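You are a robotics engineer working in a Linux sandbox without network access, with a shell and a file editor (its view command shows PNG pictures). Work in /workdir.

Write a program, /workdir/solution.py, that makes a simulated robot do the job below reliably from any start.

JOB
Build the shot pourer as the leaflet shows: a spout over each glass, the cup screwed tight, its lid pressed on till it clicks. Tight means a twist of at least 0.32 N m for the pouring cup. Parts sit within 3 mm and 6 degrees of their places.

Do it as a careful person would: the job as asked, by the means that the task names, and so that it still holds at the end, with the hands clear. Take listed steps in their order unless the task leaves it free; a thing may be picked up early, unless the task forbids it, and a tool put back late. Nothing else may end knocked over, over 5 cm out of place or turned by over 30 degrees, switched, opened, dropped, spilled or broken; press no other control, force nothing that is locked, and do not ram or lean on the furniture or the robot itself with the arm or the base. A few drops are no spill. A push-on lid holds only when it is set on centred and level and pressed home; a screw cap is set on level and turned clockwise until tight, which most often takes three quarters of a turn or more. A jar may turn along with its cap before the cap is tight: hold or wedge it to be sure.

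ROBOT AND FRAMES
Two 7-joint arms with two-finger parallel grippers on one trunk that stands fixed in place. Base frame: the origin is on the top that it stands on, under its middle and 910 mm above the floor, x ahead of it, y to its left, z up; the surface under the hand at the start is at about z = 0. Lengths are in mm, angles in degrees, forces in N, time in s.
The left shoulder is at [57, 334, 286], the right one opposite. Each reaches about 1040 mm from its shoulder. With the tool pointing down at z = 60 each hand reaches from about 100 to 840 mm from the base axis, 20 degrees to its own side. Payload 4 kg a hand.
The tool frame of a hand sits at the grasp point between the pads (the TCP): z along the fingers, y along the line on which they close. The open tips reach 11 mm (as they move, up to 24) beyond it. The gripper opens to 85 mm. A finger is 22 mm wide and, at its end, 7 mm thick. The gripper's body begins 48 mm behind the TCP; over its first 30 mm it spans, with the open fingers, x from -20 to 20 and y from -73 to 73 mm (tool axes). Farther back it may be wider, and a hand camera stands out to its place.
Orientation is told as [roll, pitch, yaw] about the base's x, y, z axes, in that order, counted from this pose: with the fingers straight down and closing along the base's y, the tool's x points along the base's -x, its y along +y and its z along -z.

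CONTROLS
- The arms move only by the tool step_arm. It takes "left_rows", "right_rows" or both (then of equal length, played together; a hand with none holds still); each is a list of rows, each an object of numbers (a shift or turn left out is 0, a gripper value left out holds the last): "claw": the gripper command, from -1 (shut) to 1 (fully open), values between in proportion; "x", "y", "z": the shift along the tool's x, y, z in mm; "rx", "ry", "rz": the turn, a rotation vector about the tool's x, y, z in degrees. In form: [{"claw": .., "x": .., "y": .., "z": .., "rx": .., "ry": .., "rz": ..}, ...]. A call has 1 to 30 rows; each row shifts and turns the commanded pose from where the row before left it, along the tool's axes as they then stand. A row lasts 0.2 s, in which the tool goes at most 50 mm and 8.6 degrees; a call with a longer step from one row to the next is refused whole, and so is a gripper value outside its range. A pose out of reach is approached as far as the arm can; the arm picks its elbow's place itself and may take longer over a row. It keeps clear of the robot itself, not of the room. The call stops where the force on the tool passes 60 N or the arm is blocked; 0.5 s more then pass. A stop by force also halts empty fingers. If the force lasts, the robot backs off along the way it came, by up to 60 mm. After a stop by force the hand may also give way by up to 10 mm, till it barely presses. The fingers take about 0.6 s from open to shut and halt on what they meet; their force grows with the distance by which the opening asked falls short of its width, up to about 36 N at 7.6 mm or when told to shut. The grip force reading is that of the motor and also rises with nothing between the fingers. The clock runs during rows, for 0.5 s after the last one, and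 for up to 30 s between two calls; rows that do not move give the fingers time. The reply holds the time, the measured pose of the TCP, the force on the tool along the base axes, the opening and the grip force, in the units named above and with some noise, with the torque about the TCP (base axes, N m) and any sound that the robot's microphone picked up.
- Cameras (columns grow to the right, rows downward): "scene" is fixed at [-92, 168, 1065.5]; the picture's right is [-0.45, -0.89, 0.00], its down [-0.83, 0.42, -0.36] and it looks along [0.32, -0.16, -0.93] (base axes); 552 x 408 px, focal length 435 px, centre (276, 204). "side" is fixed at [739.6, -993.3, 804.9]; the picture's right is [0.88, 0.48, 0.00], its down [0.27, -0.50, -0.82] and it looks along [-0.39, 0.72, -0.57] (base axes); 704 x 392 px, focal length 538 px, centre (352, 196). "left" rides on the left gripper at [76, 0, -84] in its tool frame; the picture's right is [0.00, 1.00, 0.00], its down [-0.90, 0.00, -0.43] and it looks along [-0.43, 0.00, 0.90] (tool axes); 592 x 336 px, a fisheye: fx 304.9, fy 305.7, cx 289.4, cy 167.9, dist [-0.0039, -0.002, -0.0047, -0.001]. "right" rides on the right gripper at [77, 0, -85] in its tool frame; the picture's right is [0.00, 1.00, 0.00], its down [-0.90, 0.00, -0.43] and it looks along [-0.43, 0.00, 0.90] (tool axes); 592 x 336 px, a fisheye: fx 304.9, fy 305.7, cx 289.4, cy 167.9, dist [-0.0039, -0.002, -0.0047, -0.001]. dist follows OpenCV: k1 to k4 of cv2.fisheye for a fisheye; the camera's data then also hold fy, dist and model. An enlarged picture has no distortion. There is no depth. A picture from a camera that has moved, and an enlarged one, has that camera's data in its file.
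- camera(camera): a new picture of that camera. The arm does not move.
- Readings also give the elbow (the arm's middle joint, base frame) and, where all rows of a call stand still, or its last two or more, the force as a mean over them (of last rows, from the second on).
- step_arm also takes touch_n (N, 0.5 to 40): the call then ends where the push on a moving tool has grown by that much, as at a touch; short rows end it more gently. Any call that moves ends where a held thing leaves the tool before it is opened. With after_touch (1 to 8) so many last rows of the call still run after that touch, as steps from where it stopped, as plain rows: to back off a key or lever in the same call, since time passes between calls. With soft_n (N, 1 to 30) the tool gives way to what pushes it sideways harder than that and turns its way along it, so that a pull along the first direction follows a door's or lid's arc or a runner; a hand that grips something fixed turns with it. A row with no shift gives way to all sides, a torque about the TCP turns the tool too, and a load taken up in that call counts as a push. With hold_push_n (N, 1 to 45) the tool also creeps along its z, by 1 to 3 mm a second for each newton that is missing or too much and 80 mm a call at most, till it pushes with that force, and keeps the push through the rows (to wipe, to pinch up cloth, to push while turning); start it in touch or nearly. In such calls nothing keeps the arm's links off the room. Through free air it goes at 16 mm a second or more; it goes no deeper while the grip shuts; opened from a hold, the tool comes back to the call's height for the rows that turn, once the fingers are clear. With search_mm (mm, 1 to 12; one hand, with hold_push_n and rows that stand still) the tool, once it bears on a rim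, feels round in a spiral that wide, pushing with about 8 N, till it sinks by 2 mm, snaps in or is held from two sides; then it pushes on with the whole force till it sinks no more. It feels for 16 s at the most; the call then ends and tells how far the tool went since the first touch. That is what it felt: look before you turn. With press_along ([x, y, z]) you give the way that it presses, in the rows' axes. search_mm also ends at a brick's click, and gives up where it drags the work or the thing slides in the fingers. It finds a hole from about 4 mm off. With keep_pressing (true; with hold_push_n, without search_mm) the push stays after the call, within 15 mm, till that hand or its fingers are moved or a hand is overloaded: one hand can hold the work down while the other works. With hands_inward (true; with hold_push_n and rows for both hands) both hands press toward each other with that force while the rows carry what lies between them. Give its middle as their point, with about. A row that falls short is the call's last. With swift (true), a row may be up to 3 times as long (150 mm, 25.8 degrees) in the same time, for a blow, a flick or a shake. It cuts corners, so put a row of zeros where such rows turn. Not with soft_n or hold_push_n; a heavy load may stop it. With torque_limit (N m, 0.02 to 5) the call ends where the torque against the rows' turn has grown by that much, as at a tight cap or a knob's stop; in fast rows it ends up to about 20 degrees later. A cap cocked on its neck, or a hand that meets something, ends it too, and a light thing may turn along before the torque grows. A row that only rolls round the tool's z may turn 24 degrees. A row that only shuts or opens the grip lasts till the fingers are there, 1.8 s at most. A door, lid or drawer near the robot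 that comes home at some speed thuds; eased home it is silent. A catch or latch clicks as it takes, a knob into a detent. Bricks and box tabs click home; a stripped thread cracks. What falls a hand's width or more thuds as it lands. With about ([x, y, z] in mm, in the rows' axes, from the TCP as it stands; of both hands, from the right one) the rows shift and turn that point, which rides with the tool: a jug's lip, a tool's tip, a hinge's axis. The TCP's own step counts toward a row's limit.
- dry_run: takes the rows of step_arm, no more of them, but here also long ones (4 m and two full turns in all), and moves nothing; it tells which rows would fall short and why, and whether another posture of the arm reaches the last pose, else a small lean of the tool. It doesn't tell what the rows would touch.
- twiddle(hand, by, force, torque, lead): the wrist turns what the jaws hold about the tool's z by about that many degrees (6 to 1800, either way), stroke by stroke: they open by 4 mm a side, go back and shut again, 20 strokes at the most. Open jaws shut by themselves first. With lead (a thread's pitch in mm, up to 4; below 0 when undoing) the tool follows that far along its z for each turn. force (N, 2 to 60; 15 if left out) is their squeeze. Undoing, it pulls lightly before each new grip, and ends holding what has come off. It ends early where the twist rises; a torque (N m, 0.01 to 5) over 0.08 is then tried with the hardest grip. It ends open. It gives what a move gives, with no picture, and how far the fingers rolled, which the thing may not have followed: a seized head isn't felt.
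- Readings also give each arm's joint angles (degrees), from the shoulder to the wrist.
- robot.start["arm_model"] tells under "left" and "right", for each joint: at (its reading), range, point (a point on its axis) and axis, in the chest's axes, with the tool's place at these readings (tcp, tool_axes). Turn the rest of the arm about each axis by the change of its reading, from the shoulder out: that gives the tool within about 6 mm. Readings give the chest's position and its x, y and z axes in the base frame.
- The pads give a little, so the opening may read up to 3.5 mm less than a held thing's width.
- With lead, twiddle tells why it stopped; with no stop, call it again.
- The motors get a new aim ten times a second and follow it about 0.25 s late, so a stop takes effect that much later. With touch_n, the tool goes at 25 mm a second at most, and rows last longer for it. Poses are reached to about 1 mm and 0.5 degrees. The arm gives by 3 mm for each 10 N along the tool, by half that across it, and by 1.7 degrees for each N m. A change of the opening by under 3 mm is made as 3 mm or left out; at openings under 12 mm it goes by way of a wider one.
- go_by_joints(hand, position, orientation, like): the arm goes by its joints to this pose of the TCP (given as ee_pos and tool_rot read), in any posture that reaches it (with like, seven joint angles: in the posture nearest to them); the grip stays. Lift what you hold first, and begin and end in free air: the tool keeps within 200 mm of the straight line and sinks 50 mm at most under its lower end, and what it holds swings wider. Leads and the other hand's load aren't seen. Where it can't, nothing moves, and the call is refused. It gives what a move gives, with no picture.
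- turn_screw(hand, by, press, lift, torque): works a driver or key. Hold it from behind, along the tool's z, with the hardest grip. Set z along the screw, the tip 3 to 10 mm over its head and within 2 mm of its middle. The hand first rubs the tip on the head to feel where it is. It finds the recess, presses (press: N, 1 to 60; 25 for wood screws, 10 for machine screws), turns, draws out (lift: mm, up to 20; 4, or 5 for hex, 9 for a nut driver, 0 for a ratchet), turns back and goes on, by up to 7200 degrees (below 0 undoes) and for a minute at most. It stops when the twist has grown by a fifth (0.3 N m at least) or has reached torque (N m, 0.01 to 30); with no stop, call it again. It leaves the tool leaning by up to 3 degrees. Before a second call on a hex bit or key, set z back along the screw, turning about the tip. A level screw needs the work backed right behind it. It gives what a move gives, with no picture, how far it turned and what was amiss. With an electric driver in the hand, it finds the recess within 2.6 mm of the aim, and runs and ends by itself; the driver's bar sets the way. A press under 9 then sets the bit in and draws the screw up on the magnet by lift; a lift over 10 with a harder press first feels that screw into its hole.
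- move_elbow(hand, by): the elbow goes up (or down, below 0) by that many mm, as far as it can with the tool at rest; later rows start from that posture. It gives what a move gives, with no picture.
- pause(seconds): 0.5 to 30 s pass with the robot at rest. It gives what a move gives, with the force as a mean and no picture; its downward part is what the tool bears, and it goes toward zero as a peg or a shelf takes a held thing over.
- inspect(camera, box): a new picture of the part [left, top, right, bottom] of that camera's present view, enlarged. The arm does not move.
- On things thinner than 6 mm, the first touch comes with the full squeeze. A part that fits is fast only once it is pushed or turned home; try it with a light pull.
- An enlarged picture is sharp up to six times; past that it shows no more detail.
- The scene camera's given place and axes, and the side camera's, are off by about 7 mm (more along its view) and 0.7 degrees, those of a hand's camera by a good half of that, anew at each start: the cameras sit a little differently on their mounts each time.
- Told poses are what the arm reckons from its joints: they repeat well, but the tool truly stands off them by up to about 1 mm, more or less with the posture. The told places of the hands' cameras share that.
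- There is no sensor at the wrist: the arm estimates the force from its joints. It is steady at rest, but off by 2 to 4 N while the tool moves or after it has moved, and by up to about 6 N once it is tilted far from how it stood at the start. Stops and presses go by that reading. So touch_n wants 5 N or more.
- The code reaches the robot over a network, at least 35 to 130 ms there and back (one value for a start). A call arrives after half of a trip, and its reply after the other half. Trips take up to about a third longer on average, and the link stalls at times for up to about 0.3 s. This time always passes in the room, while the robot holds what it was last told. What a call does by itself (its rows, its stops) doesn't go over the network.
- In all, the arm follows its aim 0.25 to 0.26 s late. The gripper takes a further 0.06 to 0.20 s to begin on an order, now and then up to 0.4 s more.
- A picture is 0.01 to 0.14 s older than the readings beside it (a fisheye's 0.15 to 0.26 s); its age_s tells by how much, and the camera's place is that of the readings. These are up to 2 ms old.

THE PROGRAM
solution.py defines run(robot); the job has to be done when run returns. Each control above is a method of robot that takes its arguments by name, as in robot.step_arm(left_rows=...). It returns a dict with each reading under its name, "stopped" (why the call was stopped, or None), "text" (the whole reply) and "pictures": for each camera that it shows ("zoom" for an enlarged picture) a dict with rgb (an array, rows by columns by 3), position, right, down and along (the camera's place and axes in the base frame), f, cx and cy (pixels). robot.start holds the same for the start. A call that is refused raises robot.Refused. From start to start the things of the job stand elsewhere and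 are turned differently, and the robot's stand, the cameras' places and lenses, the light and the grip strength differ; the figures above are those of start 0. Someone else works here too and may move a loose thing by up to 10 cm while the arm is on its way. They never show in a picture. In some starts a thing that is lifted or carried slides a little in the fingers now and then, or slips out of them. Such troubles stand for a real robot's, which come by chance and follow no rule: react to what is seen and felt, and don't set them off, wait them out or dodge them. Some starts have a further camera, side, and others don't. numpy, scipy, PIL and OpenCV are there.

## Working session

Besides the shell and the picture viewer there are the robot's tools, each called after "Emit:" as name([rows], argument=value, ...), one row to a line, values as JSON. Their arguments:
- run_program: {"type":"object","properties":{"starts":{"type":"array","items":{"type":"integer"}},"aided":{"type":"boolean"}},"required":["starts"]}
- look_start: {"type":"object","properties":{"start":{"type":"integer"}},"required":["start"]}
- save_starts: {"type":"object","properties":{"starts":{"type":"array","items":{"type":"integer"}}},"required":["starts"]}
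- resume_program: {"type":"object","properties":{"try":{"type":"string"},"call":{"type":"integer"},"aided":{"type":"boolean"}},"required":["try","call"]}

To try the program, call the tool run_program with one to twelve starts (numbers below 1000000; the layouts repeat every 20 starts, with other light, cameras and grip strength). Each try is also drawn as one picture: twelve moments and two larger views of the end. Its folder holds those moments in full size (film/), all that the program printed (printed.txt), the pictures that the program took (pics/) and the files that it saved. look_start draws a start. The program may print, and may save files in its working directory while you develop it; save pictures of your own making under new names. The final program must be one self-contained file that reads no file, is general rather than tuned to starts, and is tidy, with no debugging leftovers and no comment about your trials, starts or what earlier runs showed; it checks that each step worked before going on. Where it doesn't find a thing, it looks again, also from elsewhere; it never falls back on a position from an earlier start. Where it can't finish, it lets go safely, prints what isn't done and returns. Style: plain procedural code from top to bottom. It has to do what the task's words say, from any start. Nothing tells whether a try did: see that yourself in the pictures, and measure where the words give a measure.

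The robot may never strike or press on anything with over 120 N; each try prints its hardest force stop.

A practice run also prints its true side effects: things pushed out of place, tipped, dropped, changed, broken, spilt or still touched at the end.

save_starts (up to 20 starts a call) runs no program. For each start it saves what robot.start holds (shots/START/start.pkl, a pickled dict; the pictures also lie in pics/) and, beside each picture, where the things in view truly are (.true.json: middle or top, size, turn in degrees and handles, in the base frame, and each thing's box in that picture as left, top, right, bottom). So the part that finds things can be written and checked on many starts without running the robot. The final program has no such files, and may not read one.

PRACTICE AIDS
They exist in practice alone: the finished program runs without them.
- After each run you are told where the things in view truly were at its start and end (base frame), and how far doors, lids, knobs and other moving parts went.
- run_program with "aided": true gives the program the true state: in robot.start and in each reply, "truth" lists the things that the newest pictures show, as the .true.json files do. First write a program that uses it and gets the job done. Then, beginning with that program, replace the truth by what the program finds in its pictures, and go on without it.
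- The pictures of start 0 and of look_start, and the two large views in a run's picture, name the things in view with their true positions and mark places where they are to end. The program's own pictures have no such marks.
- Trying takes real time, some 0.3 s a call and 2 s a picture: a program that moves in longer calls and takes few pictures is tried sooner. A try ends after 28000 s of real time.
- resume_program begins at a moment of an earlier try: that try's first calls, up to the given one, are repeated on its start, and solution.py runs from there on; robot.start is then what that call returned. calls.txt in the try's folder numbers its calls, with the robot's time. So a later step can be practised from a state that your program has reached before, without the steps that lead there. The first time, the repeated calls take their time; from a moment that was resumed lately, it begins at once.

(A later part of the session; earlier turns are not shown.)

```bash
cd /workdir && cat src/50_look.py src/60_plan.py
```

```text
# ---------------------------------------------------------------- looking

def picture_of(cell, hand, box):
    """A view of a part of a hand camera's picture, with the tool's pose at that moment."""
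    reply = cell["robot"].inspect(camera=hand, box=[int(edge) for edge in box])
    picture = reply["pictures"]["zoom"]
    told = told_frame(picture)
    pose = told @ inverse(cell["mount"][hand])
    view = prepare(picture, told @ cell["error"][hand], carry(pose, finger_faces(cell["reading"][hand + "_opening"])))
    keep(cell, hand, picture, pose, reply)
    return dict(view, hand=hand, told=told, tool=pose)


def look(cell, hand, points):
    """A view of these points, as far as the middle of a hand camera's picture takes them in."""
    lens = cell["lens"][hand]
    seen = carry(inverse(tool(cell, hand) @ cell["mount"][hand]), points)
    angles = np.arctan2(length(seen[:, :2]), seen[:, 2])
    pixels = (lens["cx"], lens["cy"]) + lens["f"] * angles[:, None] * unit(seen[:, :2])
    low, high = np.array([lens["cx"] - 175, 0]), np.array([lens["cx"] + 175, lens["rows"]])
    return picture_of(cell, hand, [*np.clip(pixels.min(axis=0) - 20, low, high - 80),
                                   *np.clip(pixels.max(axis=0) + 20, low + 80, high)])


def around(point, radius):
    return np.array([point + radius * side[:3, 0] for side in SIX])


def camera_over(cell, hand, point, distance, yaw, pitch):
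    """The pose from which a hand's camera looks straight at a point."""
    pose = hand_at((0, 0, 0), yaw, pitch)
    return shift(*(point - carry(pose @ cell["mount"][hand], (0, 0, distance)))) @ pose


def nearest_turn(pose, like):
    """That one of a six-sided thing's equal poses which is most like the given one."""
    return min((pose @ side for side in SIX), key=lambda other: gap(other, like)[1])


def find_base(cell, views, screens=()):
    """The base's pose in these views, or None."""
    rough = [hint for view in views for hint in hints(dict(cell, built=[]), view, ["base"])]
    rough.sort(key=lambda hint: -hint["score"])
    fits = [fit(SHAPES["base"], shift(*depth * views[0]["frame"][:3, 2]) @ hint["pose"], views, (8, 8, 8, 1, 1, 4), 4.0, screens)
            for hint in rough[:2] for depth in (-7, 0, 7)]
    pose, score = max(fits, key=lambda result: result[1], default=(None, 0))
    return pose if score > 0.5 else None


def solve_mounts(cell, sights, pads):
    """Finds the base's pose, and how each camera truly sits, from sights of the base and of the pads' middle."""
    marks = np.array([ring[:3, 3] for ring in RINGS] + [(0, 0, 40)])

    def unpack(numbers):
        base = shift(*numbers[:2], BOARD[2] + numbers[2]) @ turn(z=numbers[3])
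        return base, {"left": nudge(numbers[4:10]), "right": nudge(numbers[10:])}

    def misses(numbers):
        base, errors = unpack(numbers)
        pixels = [project(dict(view, frame=view["told"] @ errors[view["hand"]]), carry(base, marks))
                  - project(view, carry(pose, marks)) for view, pose in sights]
        near = [carry(cell["mount"][hand] @ errors[hand], seen) - PADS_MIDDLE for hand, seen in pads.items()]
        return np.r_[np.ravel(pixels), 8 * np.ravel(near), numbers[2] / 0.5, numbers[4:] / np.tile((4, 4, 7, 0.4, 0.4, 0.4), 2)]

    first = sights[0][1]
    result = least_squares(misses, np.r_[first[:2, 3], 0, heading(first[:3, 0]), np.zeros(12)], loss="soft_l1")
    base, cell["error"] = unpack(result.x)
    trace('cal',len(sights),result.x.round(2),np.std(result.fun).round(2))
    return base


def calibrate(cell):
    """Looks with each hand at the base from several sides, and at its own open fingers."""
    sights, fingers, pads = [], {}, {}
    for hand in SIDE:
        set_fingers(cell, hand, 85)
        for roll, pitch, distance in ((75, 15, 430), (165, 0, 310), (255, 20, 300), (120, -10, 330)):
            places = [sights[0][1][:3, 3]] if sights else [np.array([340, y, 9]) for y in (0, 200, -200)]
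            for place in places:
                yaw = heading(place - cell["shoulder"][hand]) + SIDE[hand] * roll
                travel(cell, hand, *(camera_over(cell, hand, place, distance, yaw, share * pitch) for share in (1, 0)))
                view = look(cell, hand, around(place, 135 if sights else 300))
                pose = find_base(cell, [view])
                if pose is not None:
                    sights.append((view, nearest_turn(pose, sights[0][1] if sights else pose)))
                    break
        if sum(view["hand"] == hand for view, _ in sights) < 2:
            raise RuntimeError("the marble base isn't to be seen")
        fingers[hand] = look(cell, hand, carry(tool(cell, hand), OPEN_PADS["skin"][:, :3]))
    solve_mounts(cell, sights, pads)
    for hand, view in fingers.items():
        view = dict(view, frame=view["told"] @ cell["error"][hand], fingers=view["fingers"][:0])
        starts = [view["tool"] @ shift(x, y, z) for x in (-1.5, 1.5) for y in (-2, 0, 2) for z in (-3, 0, 3)]
        fits = [fit(OPEN_PADS, start, [view], (3, 3, 3, 0.01, 0.01, 0.01), 2.0) for start in starts]
        pose, score = max(fits, key=lambda result: result[1])
        trace('pads',hand,round(score,2),(inverse(view['tool'])@pose)[:3,3].round(1))
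        if score > 0.45:
            pads[hand] = carry(inverse(view["frame"]) @ pose, PADS_MIDDLE)
    cell["built"] = [{"kind": "base", "pose": solve_mounts(cell, sights, pads), "score": 1}]


def move_built(cell, carrier, pose):
    """Gives a seated part a new pose; what it carries goes with it."""
    riders = {"base": SHAPES, "hub": ("hub", "spout", "cup", "lid"), "cup": ("cup", "lid")}[carrier["kind"]]
    change = pose @ inverse(carrier["pose"])
    for part in cell["built"]:
        if part["kind"] in riders:
            part["pose"] = change @ part["pose"]


def refit(cell, carrier, views, in_front=()):
    """Measures anew where a carrier stands. The hub's turn shows best by the spouts that it carries."""
    shape, spouts = SHAPES[carrier["kind"]], built(cell, "spout") if carrier["kind"] == "hub" else []
    shape = joined(shape, *(moved(peg, SHAPES["spout"]) for peg in PEGS
                            if any(gap(carrier["pose"] @ peg, spout["pose"])[0] < 10 for spout in spouts)))
    screens = faces_of([other for other in cell["built"] if not any(other is own for own in [carrier] + spouts)] + [*in_front])
    tilt = 0.1 if carrier["kind"] == "base" else 1.0
    fits = []
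    for changes in ([turn(z=yaw) for yaw in (0, -4, 4, -8, 8)], [side @ shift(6) @ inverse(side) for side in SIX]):
        for change in changes:
            pose, score = fit(shape, carrier["pose"] @ change, views, (2, 2, 1, tilt, tilt, 2), 3.0, screens)
            fits.append((score + 0.01 * (not fits), pose))
        score, pose = max(fits, key=lambda result: result[0])
        if score > 0.6:
            break
    trace(' carrier',round(score,2),(pose[:3,3]-carrier['pose'][:3,3]).round(1),turn_of(pose@inverse(carrier['pose'])).round(1),round(lean(pose),1))
    if score < 0.3:
        raise RuntimeError(f"the {carrier['kind']} isn't where it was")
    move_built(cell, carrier, pose)
    return pose


def recount(cell, views):
    """Strikes off those seated glasses and spouts that the views no longer show in their seats."""
    refit(cell, built(cell, "hub")[0], views)
    for part in built(cell, "glass") + built(cell, "spout"):
        others = [other for other in cell["built"] if other is not part]
        screens = faces_of(others)
        best = sorted(views, key=lambda view: -share_shown(view, part, screens))[:4]
        pose, score = fit(SHAPES[part["kind"]], part["pose"], best, (1.5, 1.5, 1, 1, 1, 2), 3.0, screens)
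        tint = max(tint_match(view, dict(part, pose=pose)) for view in best)
        if score * tint < 0.07:
            trace('STRUCK',part['kind'],middle(part).round(),round(score,2),round(tint,2))
            cell["built"] = others


def survey(cell):
    """Looks over the whole table with both hands, from other places each time, and lists the loose parts."""
    ahead, aside, height = ((320, 0, 490), (260, 40, 450), (400, -30, 450))[cell["surveys"] % 3]
    cell["surveys"] += 1
    views = []
    for hand in sorted(SIDE, key=lambda hand: gap(cell["aim"][hand], parking(hand))[0] < 70):
        for y, pitch in ((100, 10), (330, 4)):
            pose = hand_at((0, 0, 0), SIDE[hand] * 90, pitch)
            eye = (ahead, cell["desk"][1, 3] / 2 + SIDE[hand] * (y + aside), height)
            pose = shift(*(eye - carry(pose, cell["mount"][hand][:3, 3]))) @ pose
            travel(cell, hand, pose, shift(50) @ pose)
            views += [picture_of(cell, hand, box) for box in ((100, 0, 330, 215), (250, 0, 480, 215))]
    base = cell["built"][0]["pose"]
    screens = faces_of(cell["built"][1:])
    if fit(SHAPES["base"], base, views, (1, 1, 0.3, 0.01, 0.01, 0.5), 2.0, screens)[1] < 0.45:
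        found = find_base(cell, views, screens)
        if found is not None:
            found = shift(*found[:2, 3], base[2, 3]) @ turn(z=heading(found[:3, 0]))
            move_built(cell, cell["built"][0], nearest_turn(found, base))
    if cell["surveys"] == 1:
        starts = [shift(base[0, 3] + 100 + x, base[1, 3] + y, base[2, 3]) for x in (-40, 0, 40) for y in (-50, 0, 50)]
        fits = [fit(DESK, start, views, (40, 40, 0.01, 0.01, 0.01, 3), 25.0) for start in starts]
        cell["desk"] = max(fits, key=lambda result: result[1])[0]
    if built(cell, "hub") and not built(cell, "cup"):
        recount(cell, views)
    on_top = [best_of([part], views, cell["built"], 2) for part in cell["loose"] if middle(part)[2] > 80]
    on_top = [part for part in on_top if part["score"] > MATCH]
    cell["loose"] = on_top + recognise(cell, views, on_top)
    trace('survey',cell["desk"][:2,3].round(),[(p['kind'][:2],int(p['score']*100),*middle(p)[:2].astype(int).tolist(),int(lean(p['pose']))) for p in cell["loose"]])


def look_over(cell, view):
    """Brings the loose parts that a view shows up to date; where one is gone, seeks it in the view."""
    kept, gone = [], False
    for part in cell["loose"]:
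        others = [other for other in cell["built"] + cell["loose"] if other is not part]
        if share_shown(view, part, faces_of(others)) > 0.9:
            part = best_of([part], [view], others, 1)
        if part["score"] > MATCH:
            kept.append(part)
        else:
            gone = True
            trace('gone',part['kind'],middle(part).round(),part.get('dbg'))
    cell["loose"] = kept + (recognise(cell, [view], kept) if gone else [])


# ---------------------------------------------------------------- choosing grips and places

ROUND = range(0, 360, 15)
PLAY = 6


def grips(contact, width, yaws, pitches, depths, seats=False):
    """Poses of the tool on a part: leaning by a pitch, with the fingertips so deep beyond a contact point."""
    return [{"frame": contact @ turn(z=yaw) @ turn(y=pitch) @ DOWN @ shift(z=depth - tip(width)), "width": width,
             "open": min(85, width + 2 * PLAY + 7 * (width > 60)), "seats": seats, "cost": 6 * (max(depths) - depth)}
            for yaw in yaws for pitch in pitches for depth in depths]


def either_way(*angles):
    return [sign * angle for angle in angles for sign in (1, -1)]


GRIPS = {
    "column": grips(shift(z=62), 26, range(30, 360, 60), [0], [13], seats=True)
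    + grips(shift(z=62), 26, range(30, 360, 60), either_way(15, 30), [13])
    + grips(shift(z=55), 30, range(0, 360, 60), either_way(45, 60, 75, 90), [9, 4]),
    "hub": grips(shift(z=33), 26, ROUND, [0], [9], seats=True) + grips(shift(z=33), 26, ROUND, either_way(15), [7]),
    "glass": grips(shift(z=52.5), 44, ROUND, [0], [12], seats=True)
    + grips(shift(z=52.5), 44, ROUND, either_way(12, 24, 42, 56, 70, 84, 98), [10]),
    "spout": grips(shift(z=12), 18, (0, 180), [0], [7, 4, 1], seats=True)
    + grips(shift(z=12), 18, (0, 180), either_way(12, 24, 36, 48), [5, 2, -1, -3])
    + grips(shift(24.3, 0, 9), 66, (90, 270), [0, *either_way(15, 30, 65, 78, 90, 102, 115, 155)], [6, 4, 2.5])
    + [grip for side in (90, -90)
       for grip in grips(shift(z=9.6) @ turn(x=side), 19, (0, 180), [0, *either_way(12, 24, 36, 48)], [5, 2, -1, -3])],
    "cup": grips(shift(z=84), 56, ROUND, [0], [12], seats=True) + grips(shift(z=80), 56, ROUND, either_way(20, 53), [12]),
    "lid": grips(shift(z=28), 22, ROUND, [0], [10], seats=True) + grips(shift(z=28), 22, ROUND, either_way(20, 65), [6]),
}

# For each kind: what carries it, its seats on that, how far it slides in, and how far over its seat it may then stay.
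SEATS = {
    "column": ("base", [shift(z=20.1)], 20.0, 3.0),
    "hub": ("base", [shift(z=78.6)], 15.7, 3.0),
    "glass": ("base", [ring @ shift(z=2.1) for ring in RINGS], 3.5, 1.8),
    "spout": ("hub", PEGS, 12.8, 6.0),
    "cup": ("hub", [shift(z=40.2)], 10.8, 8.0),
    "lid": ("cup", [shift(z=88.0)], 8.0, 5.5),
}


def built(cell, kind):
    return [part for part in cell["built"] if part["kind"] == kind]


def due(cell):
    """The kind whose turn it is, or None when all parts are seated."""
    return next((kind for kind, count in COUNTS.items() if len(built(cell, kind)) < count), None)


def over_peg(seat, side, apart=0.0, dip=0.0, tilt=22.0):
    """A spout's pose with an outer corner of its hole lowest: so far off the peg's top corner, and so far under it."""
    corner = seat @ shift(4.5 + apart, side * (4.5 + apart), SEATS["spout"][2] - dip)
    dragged = turn(z=1.2 * side * min(apart, 0))  # a peg that is pushed sideways turns the hub
    return corner @ dragged @ turn(-side * tilt, tilt) @ shift(-4.86, -side * 4.86)


def effort(cell, hand, pose, grip, maps, backs=(0, 25, 50)):
    """What it costs to have the hand at a pose with this grip, and to draw it back from there."""
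    cost = strain(cell, hand, pose)
    for back in backs:
        if cost < np.inf:
            cost += crowding(maps, pose @ shift(z=-back), hand_points(grip["width"], grip["open"])) / (1 + back / 25)
    return cost


def seat_options(cell, hand, kind, grip, maps):
    """The free seats for a part in this grip as (cost, pose on its carrier), the cheapest first."""
    if kind != due(cell) or not grip["seats"]:
        return []
    carrier, options = built(cell, SEATS[kind][0])[0]["pose"], []
    for seat in SEATS[kind][1]:
        if all(gap(carrier @ seat, part["pose"])[0] > 10 for part in built(cell, kind)):
            for spin in range(0, 360, SYMMETRY[kind] or 15):
                pose = carrier @ seat @ turn(z=spin) @ grip["frame"]
                cost = effort(cell, hand, pose, grip, maps, [0])
                if kind == "glass":
                    cost += 40 * (1 - pose[:2, 0] @ unit((carrier @ seat)[:2, 3] - carrier[:2, 3]))
                if kind == "spout":
                    cost += min(strain(cell, hand, over_peg(carrier @ seat, side) @ grip["frame"]) for side in (1, -1)) / 2
                options.append((cost, seat @ turn(z=spin)))
    return sorted((option for option in options if option[0] < np.inf), key=lambda option: option[0])


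def free_spots(cell, hand, maps):
    """A few points on the board with much room round them, where this hand works well."""
    bare = abs(maps[0] - cell["desk"][2, 3] - 1) < 0.5
    room = cv2.distanceTransform(bare.astype(np.uint8), cv2.DIST_L2, 5) * GRID
    merit = np.minimum(room, 100) - 0.2 * length(GROUND - (370, SIDE[hand] * 280)) - 1000 * (room < 45)
    spots = []
    while len(spots) < 3 and merit.max() > -500:
        spots.append(np.r_[GROUND[np.unravel_index(merit.argmax(), CELLS)], cell["desk"][2, 3]])
        merit[length(GROUND - spots[-1][:2]) < 50] = -1000
    return spots


def rest_options(cell, hand, kind, grip, maps, spots):
    """Ways to put a part in this grip down on the board as (cost, pose), the cheapest first.

    Upright is best. A spout rights itself from a small tilt. Lying is good only if the next grip can stand it up."""
    attitudes = [np.eye(4)] + [turn(x=angle) for angle in either_way(20) if kind == "spout"]
    options = []
    for attitude in attitudes + [tipped for tipped in TIPPED[kind] if 45 < lean(tipped) < 120]:
        if not SYMMETRY[kind] or kind == "column" and lean(attitude) > 45:
            spins = [turn(z=spin) for spin in range(0, 360, SYMMETRY[kind] or 15)]
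            attitude = min((attitude @ spin for spin in spins), key=lambda turned: round(lean(turned @ grip["frame"] @ DOWN)))
        if lean(attitude @ grip["frame"] @ DOWN) > 70 or abs((attitude @ grip["frame"])[2, 1]) > 0.3:
            continue
        lying, rest = lean(attitude) > 45, stood(kind, attitude)
        rightings = [other for other in GRIPS[kind] if 30 < lean(other["frame"] @ DOWN) < 70
                     and lean(attitude @ other["frame"] @ DOWN) < 55 and abs((attitude @ other["frame"])[2, 1]) < 0.1]
        for pose in (shift(*spot) @ turn(z=yaw) @ rest for spot in spots for yaw in range(0, 360, 30)):
            cost = effort(cell, hand, pose @ grip["frame"], grip, maps) + 0.5 * lean(attitude)
            if lying and cost < np.inf:
                cost += 200 + min((effort(cell, hand, pose @ other["frame"], other, maps) for other in rightings), default=np.inf)
            options.append((cost, pose))
    return sorted((option for option in options if option[0] < np.inf), key=lambda option: option[0])


def plans_for(cell, part, aside):
    """Ways to take a part as (cost, part, hand, grip): so as to seat it at once or, if asked for, to set it aside."""
    maps, plans = height_maps(cell, without=part), []
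    for hand in SIDE:
        picks = []
        for grip in GRIPS[part["kind"]]:
            pose = part["pose"] @ grip["frame"]
            if pose[2, 2] < -0.4 and abs(pose[2, 1]) < 0.45:
                distance, angle = gap(cell["aim"][hand], pose)
                failures = sum(hand == other and np.less(gap(pose, tried), (15, 20)).all() for other, tried in cell["failed"])
                cost = effort(cell, hand, pose, grip, maps) + grip["cost"] + 0.03 * distance + 0.08 * angle + 160 * failures
                picks.append((cost, grip))
        picks = sorted((pick for pick in picks if pick[0] < np.inf), key=lambda pick: pick[0])
        for cost, grip in [pick for pick in picks if pick[1]["seats"]][:6]:
            plans += [(cost + more, part, hand, grip) for more, _ in seat_options(cell, hand, part["kind"], grip, maps)[:1]]
        if aside:
            spots = free_spots(cell, hand, maps)
            for cost, grip in picks[:24]:
                plans += [(300 + cost + more, part, hand, grip)
                          for more, _ in rest_options(cell, hand, part["kind"], grip, maps, spots)[:1]]
    return plans


def best_plan(cell, parts):
    """The cheapest plan for one of these parts, as (part, hand, grip), or None."""
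    for part in parts:
        part["pose"] = raised(part["pose"], np.clip(-height_over_floor(cell, part), 0, 3))
    for aside in (False, True):
        plans = [plan for part in parts for plan in plans_for(cell, part, aside)]
        if plans:
            cost, part, hand, grip = min(plans, key=lambda plan: plan[0] - 50 * plan[1]["score"])
            if aside or cost < 300:
                pose = part["pose"] @ grip["frame"]
                trace('plan',part['kind'],hand,int(cost),'seat' if grip['seats'] and cost<300 else 'aside',pose[:3,3].round(),'lean',int(lean(pose@DOWN)),'w',grip['width'])
                return part, hand, grip
    return None


def next_plan(cell):
    """A plan for a part whose turn it is or, where none can be gripped, for one that lies in its way."""
    wanted = [part for part in cell["loose"] if part["kind"] == due(cell)]
    in_the_way = [other for other in cell["loose"] if other["kind"] != due(cell)
                  and any(length((middle(other) - middle(part))[:2]) < 125 for part in wanted)]
    plan = best_plan(cell, wanted) or best_plan(cell, in_the_way)
    if plan is None:
        raise RuntimeError("no hand can get hold of it" if wanted else "none is to be seen")
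    return plan
```

```bash
cd /workdir && cat src/70_work.py src/90_run.py
```

```text
# ---------------------------------------------------------------- picking and putting down

def close_in(cell, plan):
    """Looks closely at a plan's part from two places, ending just short of it; gives the plan as it then stands."""
    views = []
    for _ in range(7):
        if plan is None:
            return None
        part, hand, grip = plan
        pose, place = part["pose"] @ grip["frame"], middle(part)
        cell["trying"] = (hand, pose)
        if len(views) > 1 and views[-1]["hand"] == hand and np.less(gap(cell["aim"][hand], pose @ shift(z=-50)), (20, 12)).all():
            return plan
        if views:
            travel(cell, hand, pose @ shift(z=-50), pose @ shift(z=-65))
            views.append(look(cell, hand, np.vstack([points_of(part), around(place, 35)])))
            others = [other for other in cell["built"] + cell["loose"] if other is not part]
            alone, both = best_of([part], views[-1:], others, 1), best_of([part], views[-2:], others, 2)
            trace(' close',alone.get('dbg'),both.get('dbg'),error(cell,alone),error(cell,both))
            if min(alone["score"], both["score"]) > max(MATCH, 0.75 * max(alone["score"], both["score"])):
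                part.update(both)
            else:
                views = []
        else:
            travel(cell, hand, *(pose @ shift(x=x, z=-back) for x, back in ((-70, 140), (0, 140), (0, 90), (0, 50))))
            views = [look(cell, hand, around(place, 150))]
            look_over(cell, views[0])
            near = [other for other in cell["loose"] if other["kind"] == part["kind"] and length(middle(other) - place) < 130]
            if not near:
                raise RuntimeError("it is no longer where it was")
            part = min(near, key=lambda other: length(middle(other) - place))
            trace(' high',part.get('dbg'),error(cell,part))
        plan = best_plan(cell, [part])
    raise RuntimeError("it looks different each time")


def pick(cell, part, hand, grip):
    """Grips a loose part and lifts it."""
    pose = part["pose"] @ grip["frame"]
    way = line(cell["aim"][hand], pose @ shift(z=-35)) + line(pose @ shift(z=-35), pose, 10)
    if not in_reach(cell, hand, way):
        raise RuntimeError("it is out of reach")
    set_fingers(cell, hand, grip["open"])
    if not follow(cell, hand, way, touch_n=10):
        trace(' touch',np.round(gap(tool(cell,hand),pose),1),cell['reading'][hand+'_contact_force'])
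        if gap(tool(cell, hand), pose)[0] > 4:
            raise RuntimeError("the fingers met something on their way")
        follow(cell, hand, [cell["aim"][hand] @ shift(z=-2)])
    width = set_fingers(cell, hand, 0)
    trace(' grip',width,np.round(gap(tool(cell,hand),pose),1))
    if abs(width + 1 - grip["width"]) > 5:
        set_fingers(cell, hand, grip["open"])
        raise RuntimeError("the fingers did not close on it")
    cell["loose"] = [other for other in cell["loose"] if other is not part]
    cell["held"] = {"kind": part["kind"], "hand": hand, "grip": grip, "pose": inverse(grip["frame"])}
    cell["trying"] = None
    go(cell, hand, line(cell["aim"][hand], raised(cell["aim"][hand], 50), 15))
    look_at_held(cell)


def look_at_held(cell, strict=True):
    """Measures how the held part lies in the fingers; it may have slid or swung in them."""
    held = cell["held"]
    hand, pivot = held["hand"], shift(z=tip(held["grip"]["width"]) - 10)
    view = look(cell, hand, carry(tool(cell, hand), points_of(held)))
    pivot, last = view["tool"] @ pivot, view["tool"] @ held["pose"]
    fits = []
    for swings, slides in (((0, -3, 3, -8, 8), (0, 4, 9)), ([0], (-12, -6, 13, 17, 21, 25)), (either_way(18, 30, 45, 60, 75), (0, 8, 15))):
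        for swing in swings:
            for slide in slides:
                start = raised(pivot @ turn(y=swing) @ inverse(pivot) @ last, -slide)
                pose, score = fit(SHAPES[held["kind"]], start, [view], (2, 0.7, 2, 1.5, 4, 4), 3.0, pivot=pivot)
                fits.append((score + 0.015 * (swing == slide == 0), pose))
        score, pose = max(fits, key=lambda result: result[0])
        if score > 0.68:
            break
    change = inverse(pivot) @ pose @ inverse(last) @ pivot
    trace(' held',round(score,2),change[:3,3].round(1),turn_of(change).round(1),error(cell,dict(held,pose=pose)))
    if score > 0.35:
        held["pose"] = inverse(view["tool"]) @ pose
    elif strict:
        raise RuntimeError("what the hand holds can't be made out")


def in_hand(cell):
    """The held part, with its pose in the room."""
    return dict(cell["held"], pose=tool(cell, cell["held"]["hand"]) @ cell["held"]["pose"])


def held_grip(cell):
    """The grip as it is now."""
    return dict(cell["held"]["grip"], frame=inverse(cell["held"]["pose"]))


def let_go(cell):
    held = cell["held"]
    set_fingers(cell, held["hand"], held["grip"]["open"])
    cell["held"] = None
    aim = cell["aim"][held["hand"]]
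    go(cell, held["hand"], line(aim, aim @ shift(z=-50), 20))


def set_aside(cell):
    """Puts the held part down on a free spot of the board, upright if that can be done."""
    held, maps = cell["held"], height_maps(cell)
    kind, hand, grip = held["kind"], held["hand"], held_grip(cell)
    spots = free_spots(cell, hand, maps)
    options = [pose for _, pose in rest_options(cell, hand, kind, grip, maps, spots)[:10]]
    options += [shift(*spot) @ turn(z=yaw) @ stood(kind, in_hand(cell)["pose"]) for yaw in (0, 60, -60) for spot in spots]
    rest = options[travel(cell, hand, *(raised(pose @ grip["frame"], 35) for pose in options))]
    look_at_held(cell, strict=False)
    goal = rest @ inverse(held["pose"])
    follow(cell, hand, line(cell["aim"][hand], raised(goal, 12), 15) + line(raised(goal, 12), raised(goal, -8), 3), touch_n=7)
    trace(' aside',rest[:3,3].round(),int(lean(rest)),'tool',int(lean(goal@DOWN)),(tool(cell,hand)[2,3]-goal[2,3]).round(1),bool(cell['reading']['stopped']))
    if lean(rest) < 45:
        rest = shift(*rest[:2, 3], cell["desk"][2, 3]) @ turn(z=heading(rest[:3, 0]))
    let_go(cell)
    cell["loose"].append({"kind": kind, "pose": rest, "score": 1})


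# ---------------------------------------------------------------- seating

TWIST, THREAD, HUB_PLAY, HARDEST_PUSH = 0.5, 2.0, 6.0, 50.0


def carrier_pose(cell, hand, part):
    """Looks at what carries a part, which may stand in the way; gives the carrier's pose."""
    carrier = built(cell, SEATS[part["kind"]][0])[0]
    return refit(cell, carrier, [look(cell, hand, points_of(carrier))], [part])


def misfit(pose, home):
    """How far a part is from its seat: sideways and upward in mm, and in degrees of tilt."""
    off = inverse(home) @ pose
    return length(off[:2, 3]), off[2, 3], lean(off)


def line_up(cell, hand, goal):
    """Comes down on a pose till the hand stands on it closely; always from above, as friction then acts alike."""
    go(cell, hand, line(cell["aim"][hand], raised(goal, 12), 20), rest=0)
    for _ in range(5):
        aim = goal @ inverse(tool(cell, hand)) @ cell["aim"][hand]
        go(cell, hand, line(cell["aim"][hand], raised(aim, 6), 20) + [raised(aim, 3), aim], rest=0)
        miss = (in_hand(cell)["pose"] - goal @ cell["held"]["pose"])[:3, 3]
        if length(miss[:2]) < 0.35 and abs(miss[2]) < 1.3:
            break
    trace('  line',_,miss.round(2))


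def hook_on(cell, hand, home, attempt):
    """Gets a spout's hole over its peg: tilted, it is slid against the peg corner to corner, and then set upright."""
    frame = inverse(cell["held"]["pose"])
    dip, push = ((3.2, 1.8), (2.6, 2.8), (2.0, 1.8), (3.6, 3.2), (2.4, 1.0), (4.0, 2.4))[attempt]
    ways = []
    for side in sorted((1, -1), key=lambda side: strain(cell, hand, over_peg(home, side) @ frame)):
        way = line(cell["aim"][hand], over_peg(home, side, 9, -5) @ frame)
        way += [over_peg(home, side, *stop) @ frame for stop in ((9, -1), (9, dip), (6, dip), (3.5, dip))]
        if in_reach(cell, hand, way):
            ways.append((side, way))
    if not ways:
        raise RuntimeError("the arm can't tilt it over its peg")
    side, way = ways[attempt % len(ways)]
    go(cell, hand, way, rest=0)
    cell["aim"][hand] = tool(cell, hand)
    stops = [(apart, dip) for apart in (2, 0.8, -0.5, -push, -push)]
    stops += [(np.interp(tilt, (0, 5, 21), (0.2, 0.8 - push, -push)), dip + 1 - tilt / 21, tilt) for tilt in range(21, -1, -3)]
    go(cell, hand, [over_peg(home, side, *stop) @ frame for stop in stops], rest=0)
    trace('  hook',side,dip,len(ways),cell['reading'][hand+'_contact_force'])


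def lower(cell, hand, goal, force):
    """Lowers the held part to a little under its goal, or till it meets this force; gives how far it stays over."""
    aim = cell["aim"][hand]
    follow(cell, hand, line(aim, at_height(aim, goal[2, 3] - 0.3 * force), 3), touch_n=force)
    state(cell,hand,goal,f'lower{force}')
    return tool(cell, hand)[2, 3] - goal[2, 3]


def insert(cell, place):
    """Brings the held part into a seat on its carrier; if it sticks, lifts it, looks again and feels for the seat."""
    held = cell["held"]
    kind, hand = held["kind"], held["hand"]
    depth, allowed = SEATS[kind][2:]
    hover = cell["aim"][hand]
    for attempt in range(6):
        look_at_held(cell)
        home = carrier_pose(cell, hand, in_hand(cell)) @ place
        goal = home @ inverse(held["pose"])
        if kind == "spout":
            hook_on(cell, hand, home, attempt)
        else:
            line_up(cell, hand, raised(goal, depth + 3.5))
        short = lower(cell, hand, goal, 6)
        if kind in ("column", "hub") and 2 < short < depth - 2:
            short = lower(cell, hand, goal, 16)
        for side in SIX if kind == "cup" else ():
            if short > allowed + 1:
                offset = carry(side @ turn(z=30 * attempt), ((1.8, 1.5, 3.0)[attempt % 3], 0, 0))
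                line_up(cell, hand, shift(*offset) @ raised(goal, depth + 3.5))
                short = lower(cell, hand, goal, 6)
        if kind not in ("spout", "cup") and short > allowed and attempt % 2:
            follow(cell, hand, [cell["aim"][hand]], hold_push_n=8, search_mm=2.5)
            state(cell,hand,goal,'search')
            follow(cell, hand, [raised(cell["aim"][hand], 3.5)], rest=2)
        look_at_held(cell)
        aside, above, tilt = misfit(in_hand(cell)["pose"], home)
        trace(' in',kind,attempt,np.round((aside,above,tilt),1),hand)
        if aside < (2.5 if kind == "glass" else 6) and above < allowed and tilt < 9:
            return
        above = raised(goal, depth + 22)
        go(cell, hand, line(cell["aim"][hand], above, 10) + line(above, hover))
    raise RuntimeError("it won't go into its seat")


def screw_tight(cell, hand):
    """Turns the cup till the twist is there twice running, then turns the hub back to the middle of its play."""
    rolled, stops = 0.0, 0
    for _ in range(8):
        reply = note(cell, cell["robot"].twiddle(hand=hand, by=60 if stops else 600, force=30, torque=TWIST, lead=THREAD))
        cell["aim"][hand] = tool(cell, hand)
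        state(cell,hand,in_hand(cell)['pose'],'twiddle')
        rolled += reply["fingers rolled"]
        stops = stops + 1 if "torque" in (reply["stopped"] or "") else 0
        if stops == 2 or rolled > 2400:
            break
    if stops < 2 or rolled < 450:
        note(cell, cell["robot"].twiddle(hand=hand, by=-min(rolled + 180, 1800), force=30, lead=-THREAD))
        set_fingers(cell, hand, 0)
        raise RuntimeError("the thread doesn't take")
    set_fingers(cell, hand, 0)
    go(cell, hand, [cell["aim"][hand] @ turn(z=-HUB_PLAY * share) for share in (0.5, 1)], rest=0)


def press_home(cell, hand):
    """Presses the lid down, a little harder each time, till it clicks; eases off again."""
    start = cell["reading"][hand + "_contact_force"][2]
    for _ in range(20):
        force = cell["reading"][hand + "_contact_force"][2] - start
        if "snap" in cell["heard"] or "click" in cell["heard"] or force > HARDEST_PUSH:
            break
        note(cell, cell["robot"].step_arm(**{hand + "_rows": [{"z": 1.5}, {}]}))
        state(cell,hand,built(cell,'cup')[0]['pose']@shift(z=88)@inverse(cell['held']['pose']),'press')
    note(cell, cell["robot"].step_arm(**{hand + "_rows": [{"z": -0.3 * max(force - 2, 0)}, {}]}))
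    cell["aim"][hand] = tool(cell, hand)
    return "snap" in cell["heard"] or "click" in cell["heard"]


def centre_hub(cell, hand):
    """Turns the hub by the cup till it stands in line with the base, with each spout right over its glass."""
    base, hub = cell["built"][0], built(cell, "hub")[0]
    for _ in range(3):
        views = [look(cell, hand, points_of(base))]
        off = -heading(refit(cell, base, views)[:3, 0])
        off = wrap(off + heading(refit(cell, hub, views)[:3, 0]), 60)
        trace(' centre',round(off,1))
        if abs(off) < 1.5:
            return
        over, opening = cell["aim"][hand], cell["reading"][hand + "_opening"]
        go(cell, hand, line(over, over @ shift(z=50), 10), touch_n=10)
        set_fingers(cell, hand, 0)
        go(cell, hand, [cell["aim"][hand] @ turn(z=off * share) for share in (0.5, 1)])
        set_fingers(cell, hand, opening)
        go(cell, hand, line(cell["aim"][hand], over, 20))


def check_seated(cell, hand, part, place):
    """Looks how a part sits once it is let go; tells whether it is in its place."""
    kind, others = part["kind"], [other for other in cell["built"] if other is not part]
    home = carrier_pose(cell, hand, part) @ place
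    view = look(cell, hand, carry(home, SHAPES[kind]["skin"][:, :3]))
    starts = [home] + [raised(home @ side, 3) @ turn(y=10) @ inverse(side) for side in SIX]
    fits = [fit(SHAPES[kind], start, [view], (2, 2, 2, 3, 3, 3), 3.0, faces_of(others)) for start in starts]
    part["pose"], part["score"] = max(fits, key=lambda result: result[1] + 0.05 * (result is fits[0]))
    aside, above, tilt = misfit(part["pose"], home)
    trace(' SEATED',kind,round(part['score'],2),np.round((aside,above,tilt),1),error(cell,part))
    return part["score"] > 0.4 and aside < 3 and above < 3 and tilt < (9 if kind == "spout" else 5)


def seat(cell, options):
    """Sets the held part on one of these seats, makes it fast and checks it; a part that sits badly stays a loose one."""
    held = cell["held"]
    kind, hand = held["kind"], held["hand"]
    carrier, back = built(cell, SEATS[kind][0])[0], {"hub": 55, "cup": 60, "lid": 30, "column": 10}.get(kind, 0)
    hovers = [raised(carrier["pose"] @ pose @ inverse(held["pose"]), SEATS[kind][2] + 22) @ shift(-back) for pose in options]
    place = options[travel(cell, hand, *hovers)]
    cell["heard"] = ""
    insert(cell, place)
    if kind == "cup":
        screw_tight(cell, hand)
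    if kind == "lid" and not press_home(cell, hand):
        print("The lid was pressed as hard as is safe, but no click was heard.")
    part, fast = {"kind": kind, "pose": carrier["pose"] @ place, "score": 1}, kind in ("cup", "lid")
    cell["built" if fast else "loose"].append(part)
    let_go(cell)
    if kind == "cup":
        centre_hub(cell, hand)
    seated = check_seated(cell, hand, part, place)
    if seated and not fast:
        cell["built"].append(cell["loose"].pop())
    if fast and not seated:
        print(f"The {kind} is fast, but does not look as if it sat in its place.")
# ---------------------------------------------------------------- the job

def free_hands(cell):
    """Lifts the hands clear of whatever they are at, and puts down what is still held."""
    note(cell, cell["robot"].pause(seconds=1.0))
    if cell["held"] and cell["reading"][cell["held"]["hand"] + "_opening"] < 8:
        cell["held"] = None
    for hand in SIDE:
        aim = cell["aim"][hand] = tool(cell, hand)
        if aim[2, 3] < 250:
            follow(cell, hand, line(aim, raised(aim, 50), 15), rest=2)
    if cell["held"]:
        look_at_held(cell, strict=False)
        set_aside(cell)


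def take_stock(cell):
    """Finds out afresh where everything is."""
    cell["failed"] += [cell["trying"]] if cell["trying"] else []
    cell["trying"] = None
    free_hands(cell)
    if not cell["built"]:
        calibrate(cell)
    survey(cell)


def work_on(cell):
    """Takes the next part, and seats it or puts it where it can be gripped better."""
    plan = close_in(cell, next_plan(cell))
    if plan:
        pick(cell, *plan)
        options = seat_options(cell, plan[1], plan[0]["kind"], held_grip(cell), height_maps(cell))
        if options:
            seat(cell, [pose for _, pose in options[:8]])
        else:
            set_aside(cell)


def new_cell(robot):
    """All that the program knows of the robot and the table."""
    start = robot.start
    cell = {"robot": robot, "reading": start, "heard": "", "built": [], "loose": [], "held": None, "surveys": 0,
            "trying": None, "failed": [], "desk": shift(440, 0, BOARD[2]), "error": {hand: np.eye(4) for hand in SIDE}}
    cell["shoulder"] = {hand: np.add(start["arm_model"][hand]["point"][1], start["chest position"]) for hand in SIDE}
    cell["aim"] = {hand: tool(cell, hand) for hand in SIDE}
    cell["mount"] = {hand: inverse(tool(cell, hand)) @ told_frame(start["pictures"][hand]) for hand in SIDE}
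    cell["lens"] = {hand: dict(start["pictures"][hand], rgb=None, rows=len(start["pictures"][hand]["rgb"])) for hand in SIDE}
    return cell


def run(robot):
    cell, sure, mishaps = new_cell(robot), False, 0
    for _ in range(70):
        if not due(cell) or mishaps > 15:
            break
        try:
            if not sure:
                take_stock(cell)
            kind = due(cell)
            work_on(cell)
            sure = (kind, due(cell)) != ("spout", "cup")  # a last look at glasses and spouts, before the cup locks them in
        except Exception as trouble:
            print(f"Trouble with the {due(cell)}: {trouble}")
            trace('MISHAP',due(cell),trouble,'' if isinstance(trouble,RuntimeError) else __import__('traceback').format_exc())
            sure, mishaps = False, mishaps + 1
    try:
        if due(cell):
            free_hands(cell)
        for hand in SIDE:
            park(cell, hand)
    except Exception as trouble:
        print(f"The hands could not be cleared: {trouble}")
    lacking = [f"{count - len(built(cell, kind))} x {kind}" for kind, count in COUNTS.items() if len(built(cell, kind)) < count]
    print("Not done: " + ", ".join(lacking) if lacking else "The shot pourer is built.")
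```

View /workdir/start0/pics/000_side.png

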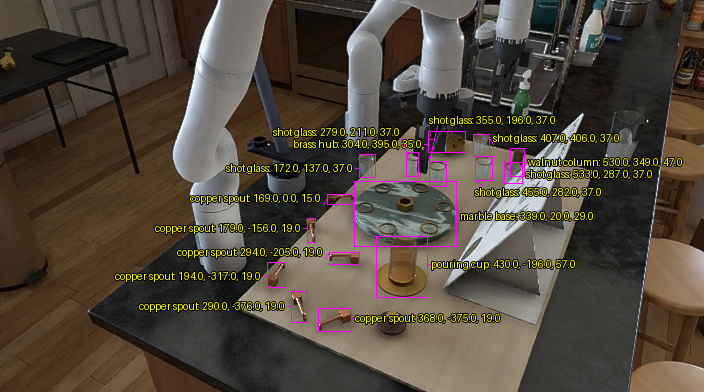

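```bash
cd /workdir && cat sm.py f1.py f2.py f5.py dev.py ed.py t5.py; nproc; free -g | head -2; ls runs | tail -20
```

```text
import sys,glob,re,itertools
for d in sorted(glob.glob(f'runs/{sys.argv[1]}_start*'),key=lambda d:int(d.split('start')[1])):
    L=open(d+'/trace.txt').read().split('\n');out=[]
    for l in L:
        w=l.split()
        if len(w)<3:continue
        if w[2]=='MISHAP':
            m=' '.join(w[3:]);m='slip' if 'left the tool' in m else m.replace('hand did not get where it was sent','stop').replace('; the commanded pose is now the measured one','')[:110]
            out.append((f"![{m}]",w[1]))
        elif w[2]=='in' and w[4]!='0':out.append((f"{w[3][:2]}#",w[1]))
        elif w[2]=='SEATED':
            v=[float(x) for x in re.findall(r'-?[\d.]+',l.split('[')[1].split(']')[0])]
            bad=float(w[4])<0.55 or v[0]>2 or abs(v[1])>2.6 or v[2]>(6.5 if w[3]=='spout' else 3)
            out.append((w[3][:2].upper()+(f"({w[1]} {w[4]} {v})" if bad else ''),''))
        elif w[2]=='aside':out.append(('aside',w[1]))
        elif w[2] in('STRUCK','touch'):out.append((w[2],w[1]))
        elif w[2]=='centre' and abs(float(w[3]))>=1.5:out.append(('centre'+w[3],''))
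        elif w[2]=='HEARD':out.append(('<'+' '.join(w[3:])[:20]+'>',''))
    o=[]
    for k,g in itertools.groupby(out,key=lambda x:x[0]):
        g=list(g);o.append(k+g[0][1]+(f"x{len(g)}" if len(g)>1 else ''))
    print(d[5:],L[-2].split()[0]+'s',' '.join(o)[:900])
from dev import *
import sys,collections
def trace(*a):pass
import dev; dev.trace=trace
c0=pv('019_start34',138)['cell']
def make_cell(dy,kind,rng):
    c=dict(c0,desk=shift(442,dy,9),loose=[],failed=[],held=None)
    base=shift(340+rng.uniform(-8,8),dy+rng.uniform(-15,15),9)@turn(z=rng.uniform(0,60))
    c['built']=[dict(kind='base',pose=base,score=1)]
    for k in COUNTS:
        if k==kind:break
        car=[p for p in c['built'] if p['kind']==SEATS[k][0]][0]['pose']
        c['built']+=[dict(kind=k,pose=car@s,score=1) for s in SEATS[k][1]]
    return c
def settle(c,kind,pose):
    P=SHAPES[kind]['skin'][::3,:3];com={'spout':(8,0,11)}.get(kind,(P.min(0)+P.max(0))/2)
    m=carry(pose,com);best=None
    def h(T):
        Q=carry(T,P);return (floor_at(dict(c,built=[]),Q)-Q[:,2]).max()
    if np.ptp(floor_at(dict(c,built=[]),carry(pose,P)))==0:return raised(pose,h(pose))
    cur=np.zeros(2);f=lambda a:shift(*m)@turn(a[0],a[1])@shift(*-m)@pose
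    for it in range(30):
        nb=[cur+d for d in ((0,0),(1,0),(-1,0),(0,1),(0,-1),(1,1),(1,-1),(-1,1),(-1,-1))]
        v=[h(f(a)) for a in nb];k=int(np.argmin(v))
        if k==0 or v[k]>v[0]-1e-3:break
        cur=nb[k]
    T=f(cur);return raised(T,h(T))
def cases(kind,att,n,seed=0):
    rng=np.random.default_rng(seed);out=[]
    while len(out)<n:
        dy=rng.uniform(-85,85);c=make_cell(dy,kind,rng)
        T=shift(rng.uniform(120,520),dy+rng.uniform(-465,465),9)@turn(z=rng.uniform(0,360))@stood(kind,att)
        T=settle(c,kind,T);p=dict(kind=kind,pose=T,score=1);Q=points_of(p)
        m=height_maps(c)[0]
        if (cv2.dilate(m,np.ones((5,5)))[cells_of(Q)]>11).any():continue
        if min(length(Q[:,:2]-s[:2]).min() for s in c['shoulder'].values())<65:continue
        c['loose']=[p];out.append((c,p))
    return out
if __name__=='__main__':
    kind=sys.argv[1];att=([np.eye(4)]+TIPPED[kind])[int(sys.argv[2])];n=int(sys.argv[3])
    cnt=collections.Counter();bad=[];t=time.time()
    for c,p in cases(kind,att,n):
        pl=plans_for(c,p,False);r='seat'
        if not pl or min(x[0] for x in pl)>=300:
            pl=plans_for(c,p,True);r='aside' if pl else 'none'
            if pl and min(x[0] for x in pl)>560:r='lying'
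        cnt[r]+=1
        if r=='none':bad.append((*middle(p)[:2].round().astype(int).tolist(),int(c['desk'][1,3]),int(heading(p['pose'][:3,0])),int(lean(p['pose']))))
    print(kind,sys.argv[2],dict(cnt),round(time.time()-t),'s',sorted(bad))
from f1 import *
kind=sys.argv[1];att=([np.eye(4)]+TIPPED[kind])[int(sys.argv[2])];n=int(sys.argv[3]);want=eval(sys.argv[4])
for c,p in cases(kind,att,n):
    if tuple(middle(p)[:2].round().astype(int)) not in want:continue
    maps=height_maps(c,without=p);print(middle(p).round(),p['pose'][:3,2].round(2),p['pose'][:3,0].round(2));R=[]
    for hand in SIDE:
        for g in GRIPS[p['kind']]:
            pose=p['pose']@g['frame']
            if not(pose[2,2]<-0.4 and abs(pose[2,1])<0.45) or strain(c,hand,pose)==np.inf:continue
            worst=(0,)
            for back in (0,25,50):
                H=hand_points(g['width'],g['open']);P=carry(pose@shift(z=-back),H);d=maps[0][cells_of(P)]-P[:,2];k=d.argmax()
                if d[k]>worst[0]:worst=(round(float(d[k]),1),back,H[k].round(),P[k].round(),int((d>0).sum()))
            R.append((worst[0],hand,round(lean(pose@DOWN)),g['width'],worst))
    print(len(R))
    for r in sorted(R,key=lambda r:r[0])[:3]:print('    ',*r[1:])
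from dev import *
import os,re
for d in sorted(glob.glob(f'runs/{sys.argv[1]}_start*')):
    L=open(d+'/trace.txt').read().split('\n');E={h:{'held':[],'close':[],'high':[],'y':[]} for h in SIDE}
    cal=[l for l in L if ' cal ' in l][0]
    for l in L:
        w=l.split()
        if len(w)>3 and w[2] in('held','close','high') and ' e[' in l:
            n=int(w[1][1:])
            if n>150 or not os.path.exists(f'{d}/p{n+1}.pkl'):continue
            D=pickle.load(open(f'{d}/p{n}.pkl','rb'));e=np.array([float(x) for x in l.split(' e[')[1].split(']')[0].split()])
            if length(e)<8:E[D['hand']][w[2]].append(e@D['tool'][:3,:3])
            if w[2]=='held':
                h=pickle.load(open(f'{d}/p{n+1}.pkl','rb'))['cell']['held']
                if h and h['grip']['seats']:E[D['hand']]['y'].append(h['pose'][1,3])
    print(d[5:],re.sub(r'\s+',' ',cal.split('cal')[1]))
    for h in SIDE:print('   ',h,*[f"{k}{np.median(v,0).round(1)}" for k,v in E[h].items() if v])
import pickle,glob,sys,json,time
for f in sorted(glob.glob('/workdir/src/[0-9]*.py')): exec(compile(open(f).read(),f,'exec'))
from pm import tile
np.set_printoptions(precision=2,suppress=True,linewidth=160)
def load(f,cal=None):
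    d=pickle.load(open(f,'rb'));T=told_frame(d['pic'])
    v=prepare(d['pic'],T@cal[d['hand']] if cal else T,np.zeros((0,4,3)));v['rgb']=d['pic']['rgb'];v['told']=T;v['hand']=d['hand'];v['d']=d;v['name']=f
    return v
def draw(v,items,up=1,col=(0,255,255)):
    im=cv2.resize(np.ascontiguousarray(v['rgb']),None,fx=up,fy=up,interpolation=cv2.INTER_CUBIC)
    for sh,T in items:
        e=visible_edges(v,sh,T)
        for p in project(v,carry(T,e[:,:3])):
            cv2.circle(im,tuple(np.round(((p+.5)*up-.5)*16).astype(int)),14,col,-1,cv2.LINE_AA,4)
    return im
def geofit(build,g,views,posef,q,camf=None,reach=(3,2,1.5,1,.7,.5,.5,.4,.4,.4),prior=30):
    """fit dims g (dict) and extra params q; build(g)->shape; posef(q,i)->pose; camf(q,i)->frame"""
    names=list(g);x=np.array([g[n] for n in names]+list(q),float);k=len(names);x0=x.copy()
    for w in reach:
        mk=lambda x:build(dict(zip(names,x[:k])))
        sh=mk(x);from scipy.spatial import cKDTree;tree=cKDTree(sh['edges'][:,:6])
        shs=[mk(x+0.001*np.eye(len(x))[j]) if j<k else sh for j in range(len(x))]
        J=[];O=[];W=[]
        for i,v in enumerate(views):
            if camf:v['frame']=camf(x[k:],i)
            T=posef(x[k:],i);e=visible_edges(v,sh,T);idx=tree.query(e[:,:6])[1]
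            sc=v['f']/length(T[:3,3]-v['frame'][:3,3])
            px,n,o,s=find_edges(v,e,T,max(1.2,w*sc));Jv=[]
            for j in range(len(x)):
                xx=x+0.001*np.eye(len(x))[j];vv=dict(v)
                if camf:vv['frame']=camf(xx[k:],i)
                E=shs[j]['edges'] if len(shs[j]['edges'])==len(sh['edges']) else sh['edges']
                Jv.append(np.sum((project(vv,carry(posef(xx[k:],i),E[idx,:3]))-px)*n,1)/0.001/sc)
            J.append(np.array(Jv).T);O.append(o/sc);W.append(s)
        J=np.vstack(J);O=np.concatenate(O);W=np.concatenate(W);st=np.zeros(len(x))
        for it in range(4):
            ww=W/(1+((O-J@st)/(0.7*w))**2)**2
            pr=np.r_[np.full(k,5.),np.broadcast_to(prior,len(x)-k)];A=J.T*ww@J+np.diag(1/pr**2)
            st=np.linalg.solve(A,J.T@(ww*O)-(x-np.r_[x0[:k],np.where(pr[k:]<1,0,x0[k:])])/pr**2)
        x+=st
    print({n:round(a,2) for n,a in zip(names,x.tolist())},x[k:k+15] if names else '','rms',np.sqrt(np.sum(ww*(O-J@st)**2)/ww.sum()).round(3))
    if camf:
        for i,v in enumerate(views):v['frame']=camf(x[k:],i)
    return dict(zip(names,x[:k])),x[k:]

def multi(build,g,V,T0,free=(30,30,30,.001,.001,30),reach=(3,2,1.5,1.5,1,1,.7,.5,.5,.4,.4),pre=True):
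    n=len(V)
    posef=lambda q,i:shift(*q[6+3*i:9+3*i])@T0@nudge(q[:6])
    pr=np.r_[free,np.full(3*n,.6)]
    q=np.zeros(6+3*n)
    if pre:_,q=geofit(lambda _:build(g),{},V,posef,q,reach=(4,3,3,2,2),prior=pr)
    g,q=geofit(build,g,V,posef,q,reach=reach,prior=pr)
    print('pose',(T0@nudge(q[:6]))[:3,3],turn_of(T0@nudge(q[:6])))
    return g,[draw(v,[(build(g),posef(q,i))]) for i,v in enumerate(V)]

KIND={'marble base':'base','walnut column':'column','brass hub':'hub','shot glass':'glass','copper spout':'spout','pouring cup':'cup'}
def survey_views(s,run='007'):
    d=pickle.load(open(f'/workdir/runs/{run}_start{s}/survey.pkl','rb'));V=[]
    for w in d['views']:
        v=prepare(w['pic'],told_frame(w['pic']),carry(w['tool'],finger_faces(85)));v['rgb']=w['pic']['rgb'];v['hand']=w['hand'];v['told']=v['frame'];V.append(v)
    return V,d['truth']
def mid(kind,T):
    p=SHAPES[kind]['skin'][:,:3];return carry(T,(p.min(0)+p.max(0))/2)

def pv(run,n):
    d=pickle.load(open(glob.glob(f'/workdir/runs/{run}/p{n}.pkl')[0],'rb'));c=d['cell'];h=d['hand'];T=told_frame(d['pic'])
    v=prepare(d['pic'],T@c['error'][h],carry(d['tool'],finger_faces(c['reading'][h+'_opening'])))
    return dict(v,rgb=d['pic']['rgb'],hand=h,told=T,tool=d['tool'],cell=c,truth=d['truth'])
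def sub(f,a,b,n=1):
    f='/workdir/src/'+f;s=open(f).read();assert s.count(a)==n,(f,a,s.count(a));open(f,'w').write(s.replace(a,b))
from dev import *
for run,n in eval(sys.argv[1]):
    c=pv(run,n)['cell'];print(run,c['desk'][:3,3],due(c),len(c['failed']))
    for p in c['loose']:
        if p['kind']!=due(c):continue
        maps=height_maps(c,without=p)
        print(' ',p['kind'],p['pose'][:3,3].round(),round(lean(p['pose'])),round(heading(p['pose'][:3,0])),round(p['score'],2))
        R=[]
        for hand in SIDE:
            for g in GRIPS[p['kind']]:
                pose=p['pose']@g['frame']
                if not(pose[2,2]<-0.4 and abs(pose[2,1])<0.45) or strain(c,hand,pose)==np.inf:continue
                worst=(0,)
                for back in (0,25,50):
                    H=hand_points(g['width'],g['open']);P=carry(pose@shift(z=-back),H);d=maps[0][cells_of(P)]-P[:,2];k=d.argmax()
                    if d[k]>worst[0]:worst=(round(float(d[k]),1),back,H[k].round(),P[k].round(),int((d>0).sum()))
                R.append((worst[0],hand,round(lean(pose@DOWN)),g['seats'],worst))
        for r in sorted(R,key=lambda r:r[0])[:4]:print('    ',*r[1:])
2
               total        used        free      shared  buff/cache   available
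Mem:               3           0           3           0           0           3
017_start28
017_start29
018_start16
018_start28
019_start28
019_start30
019_start31
019_start32
019_start33
019_start34
019_start35
019_start36
020_start43
020_start46
020_start47
020_start50
020_start54
020_start55
020_start56
020_start57
```

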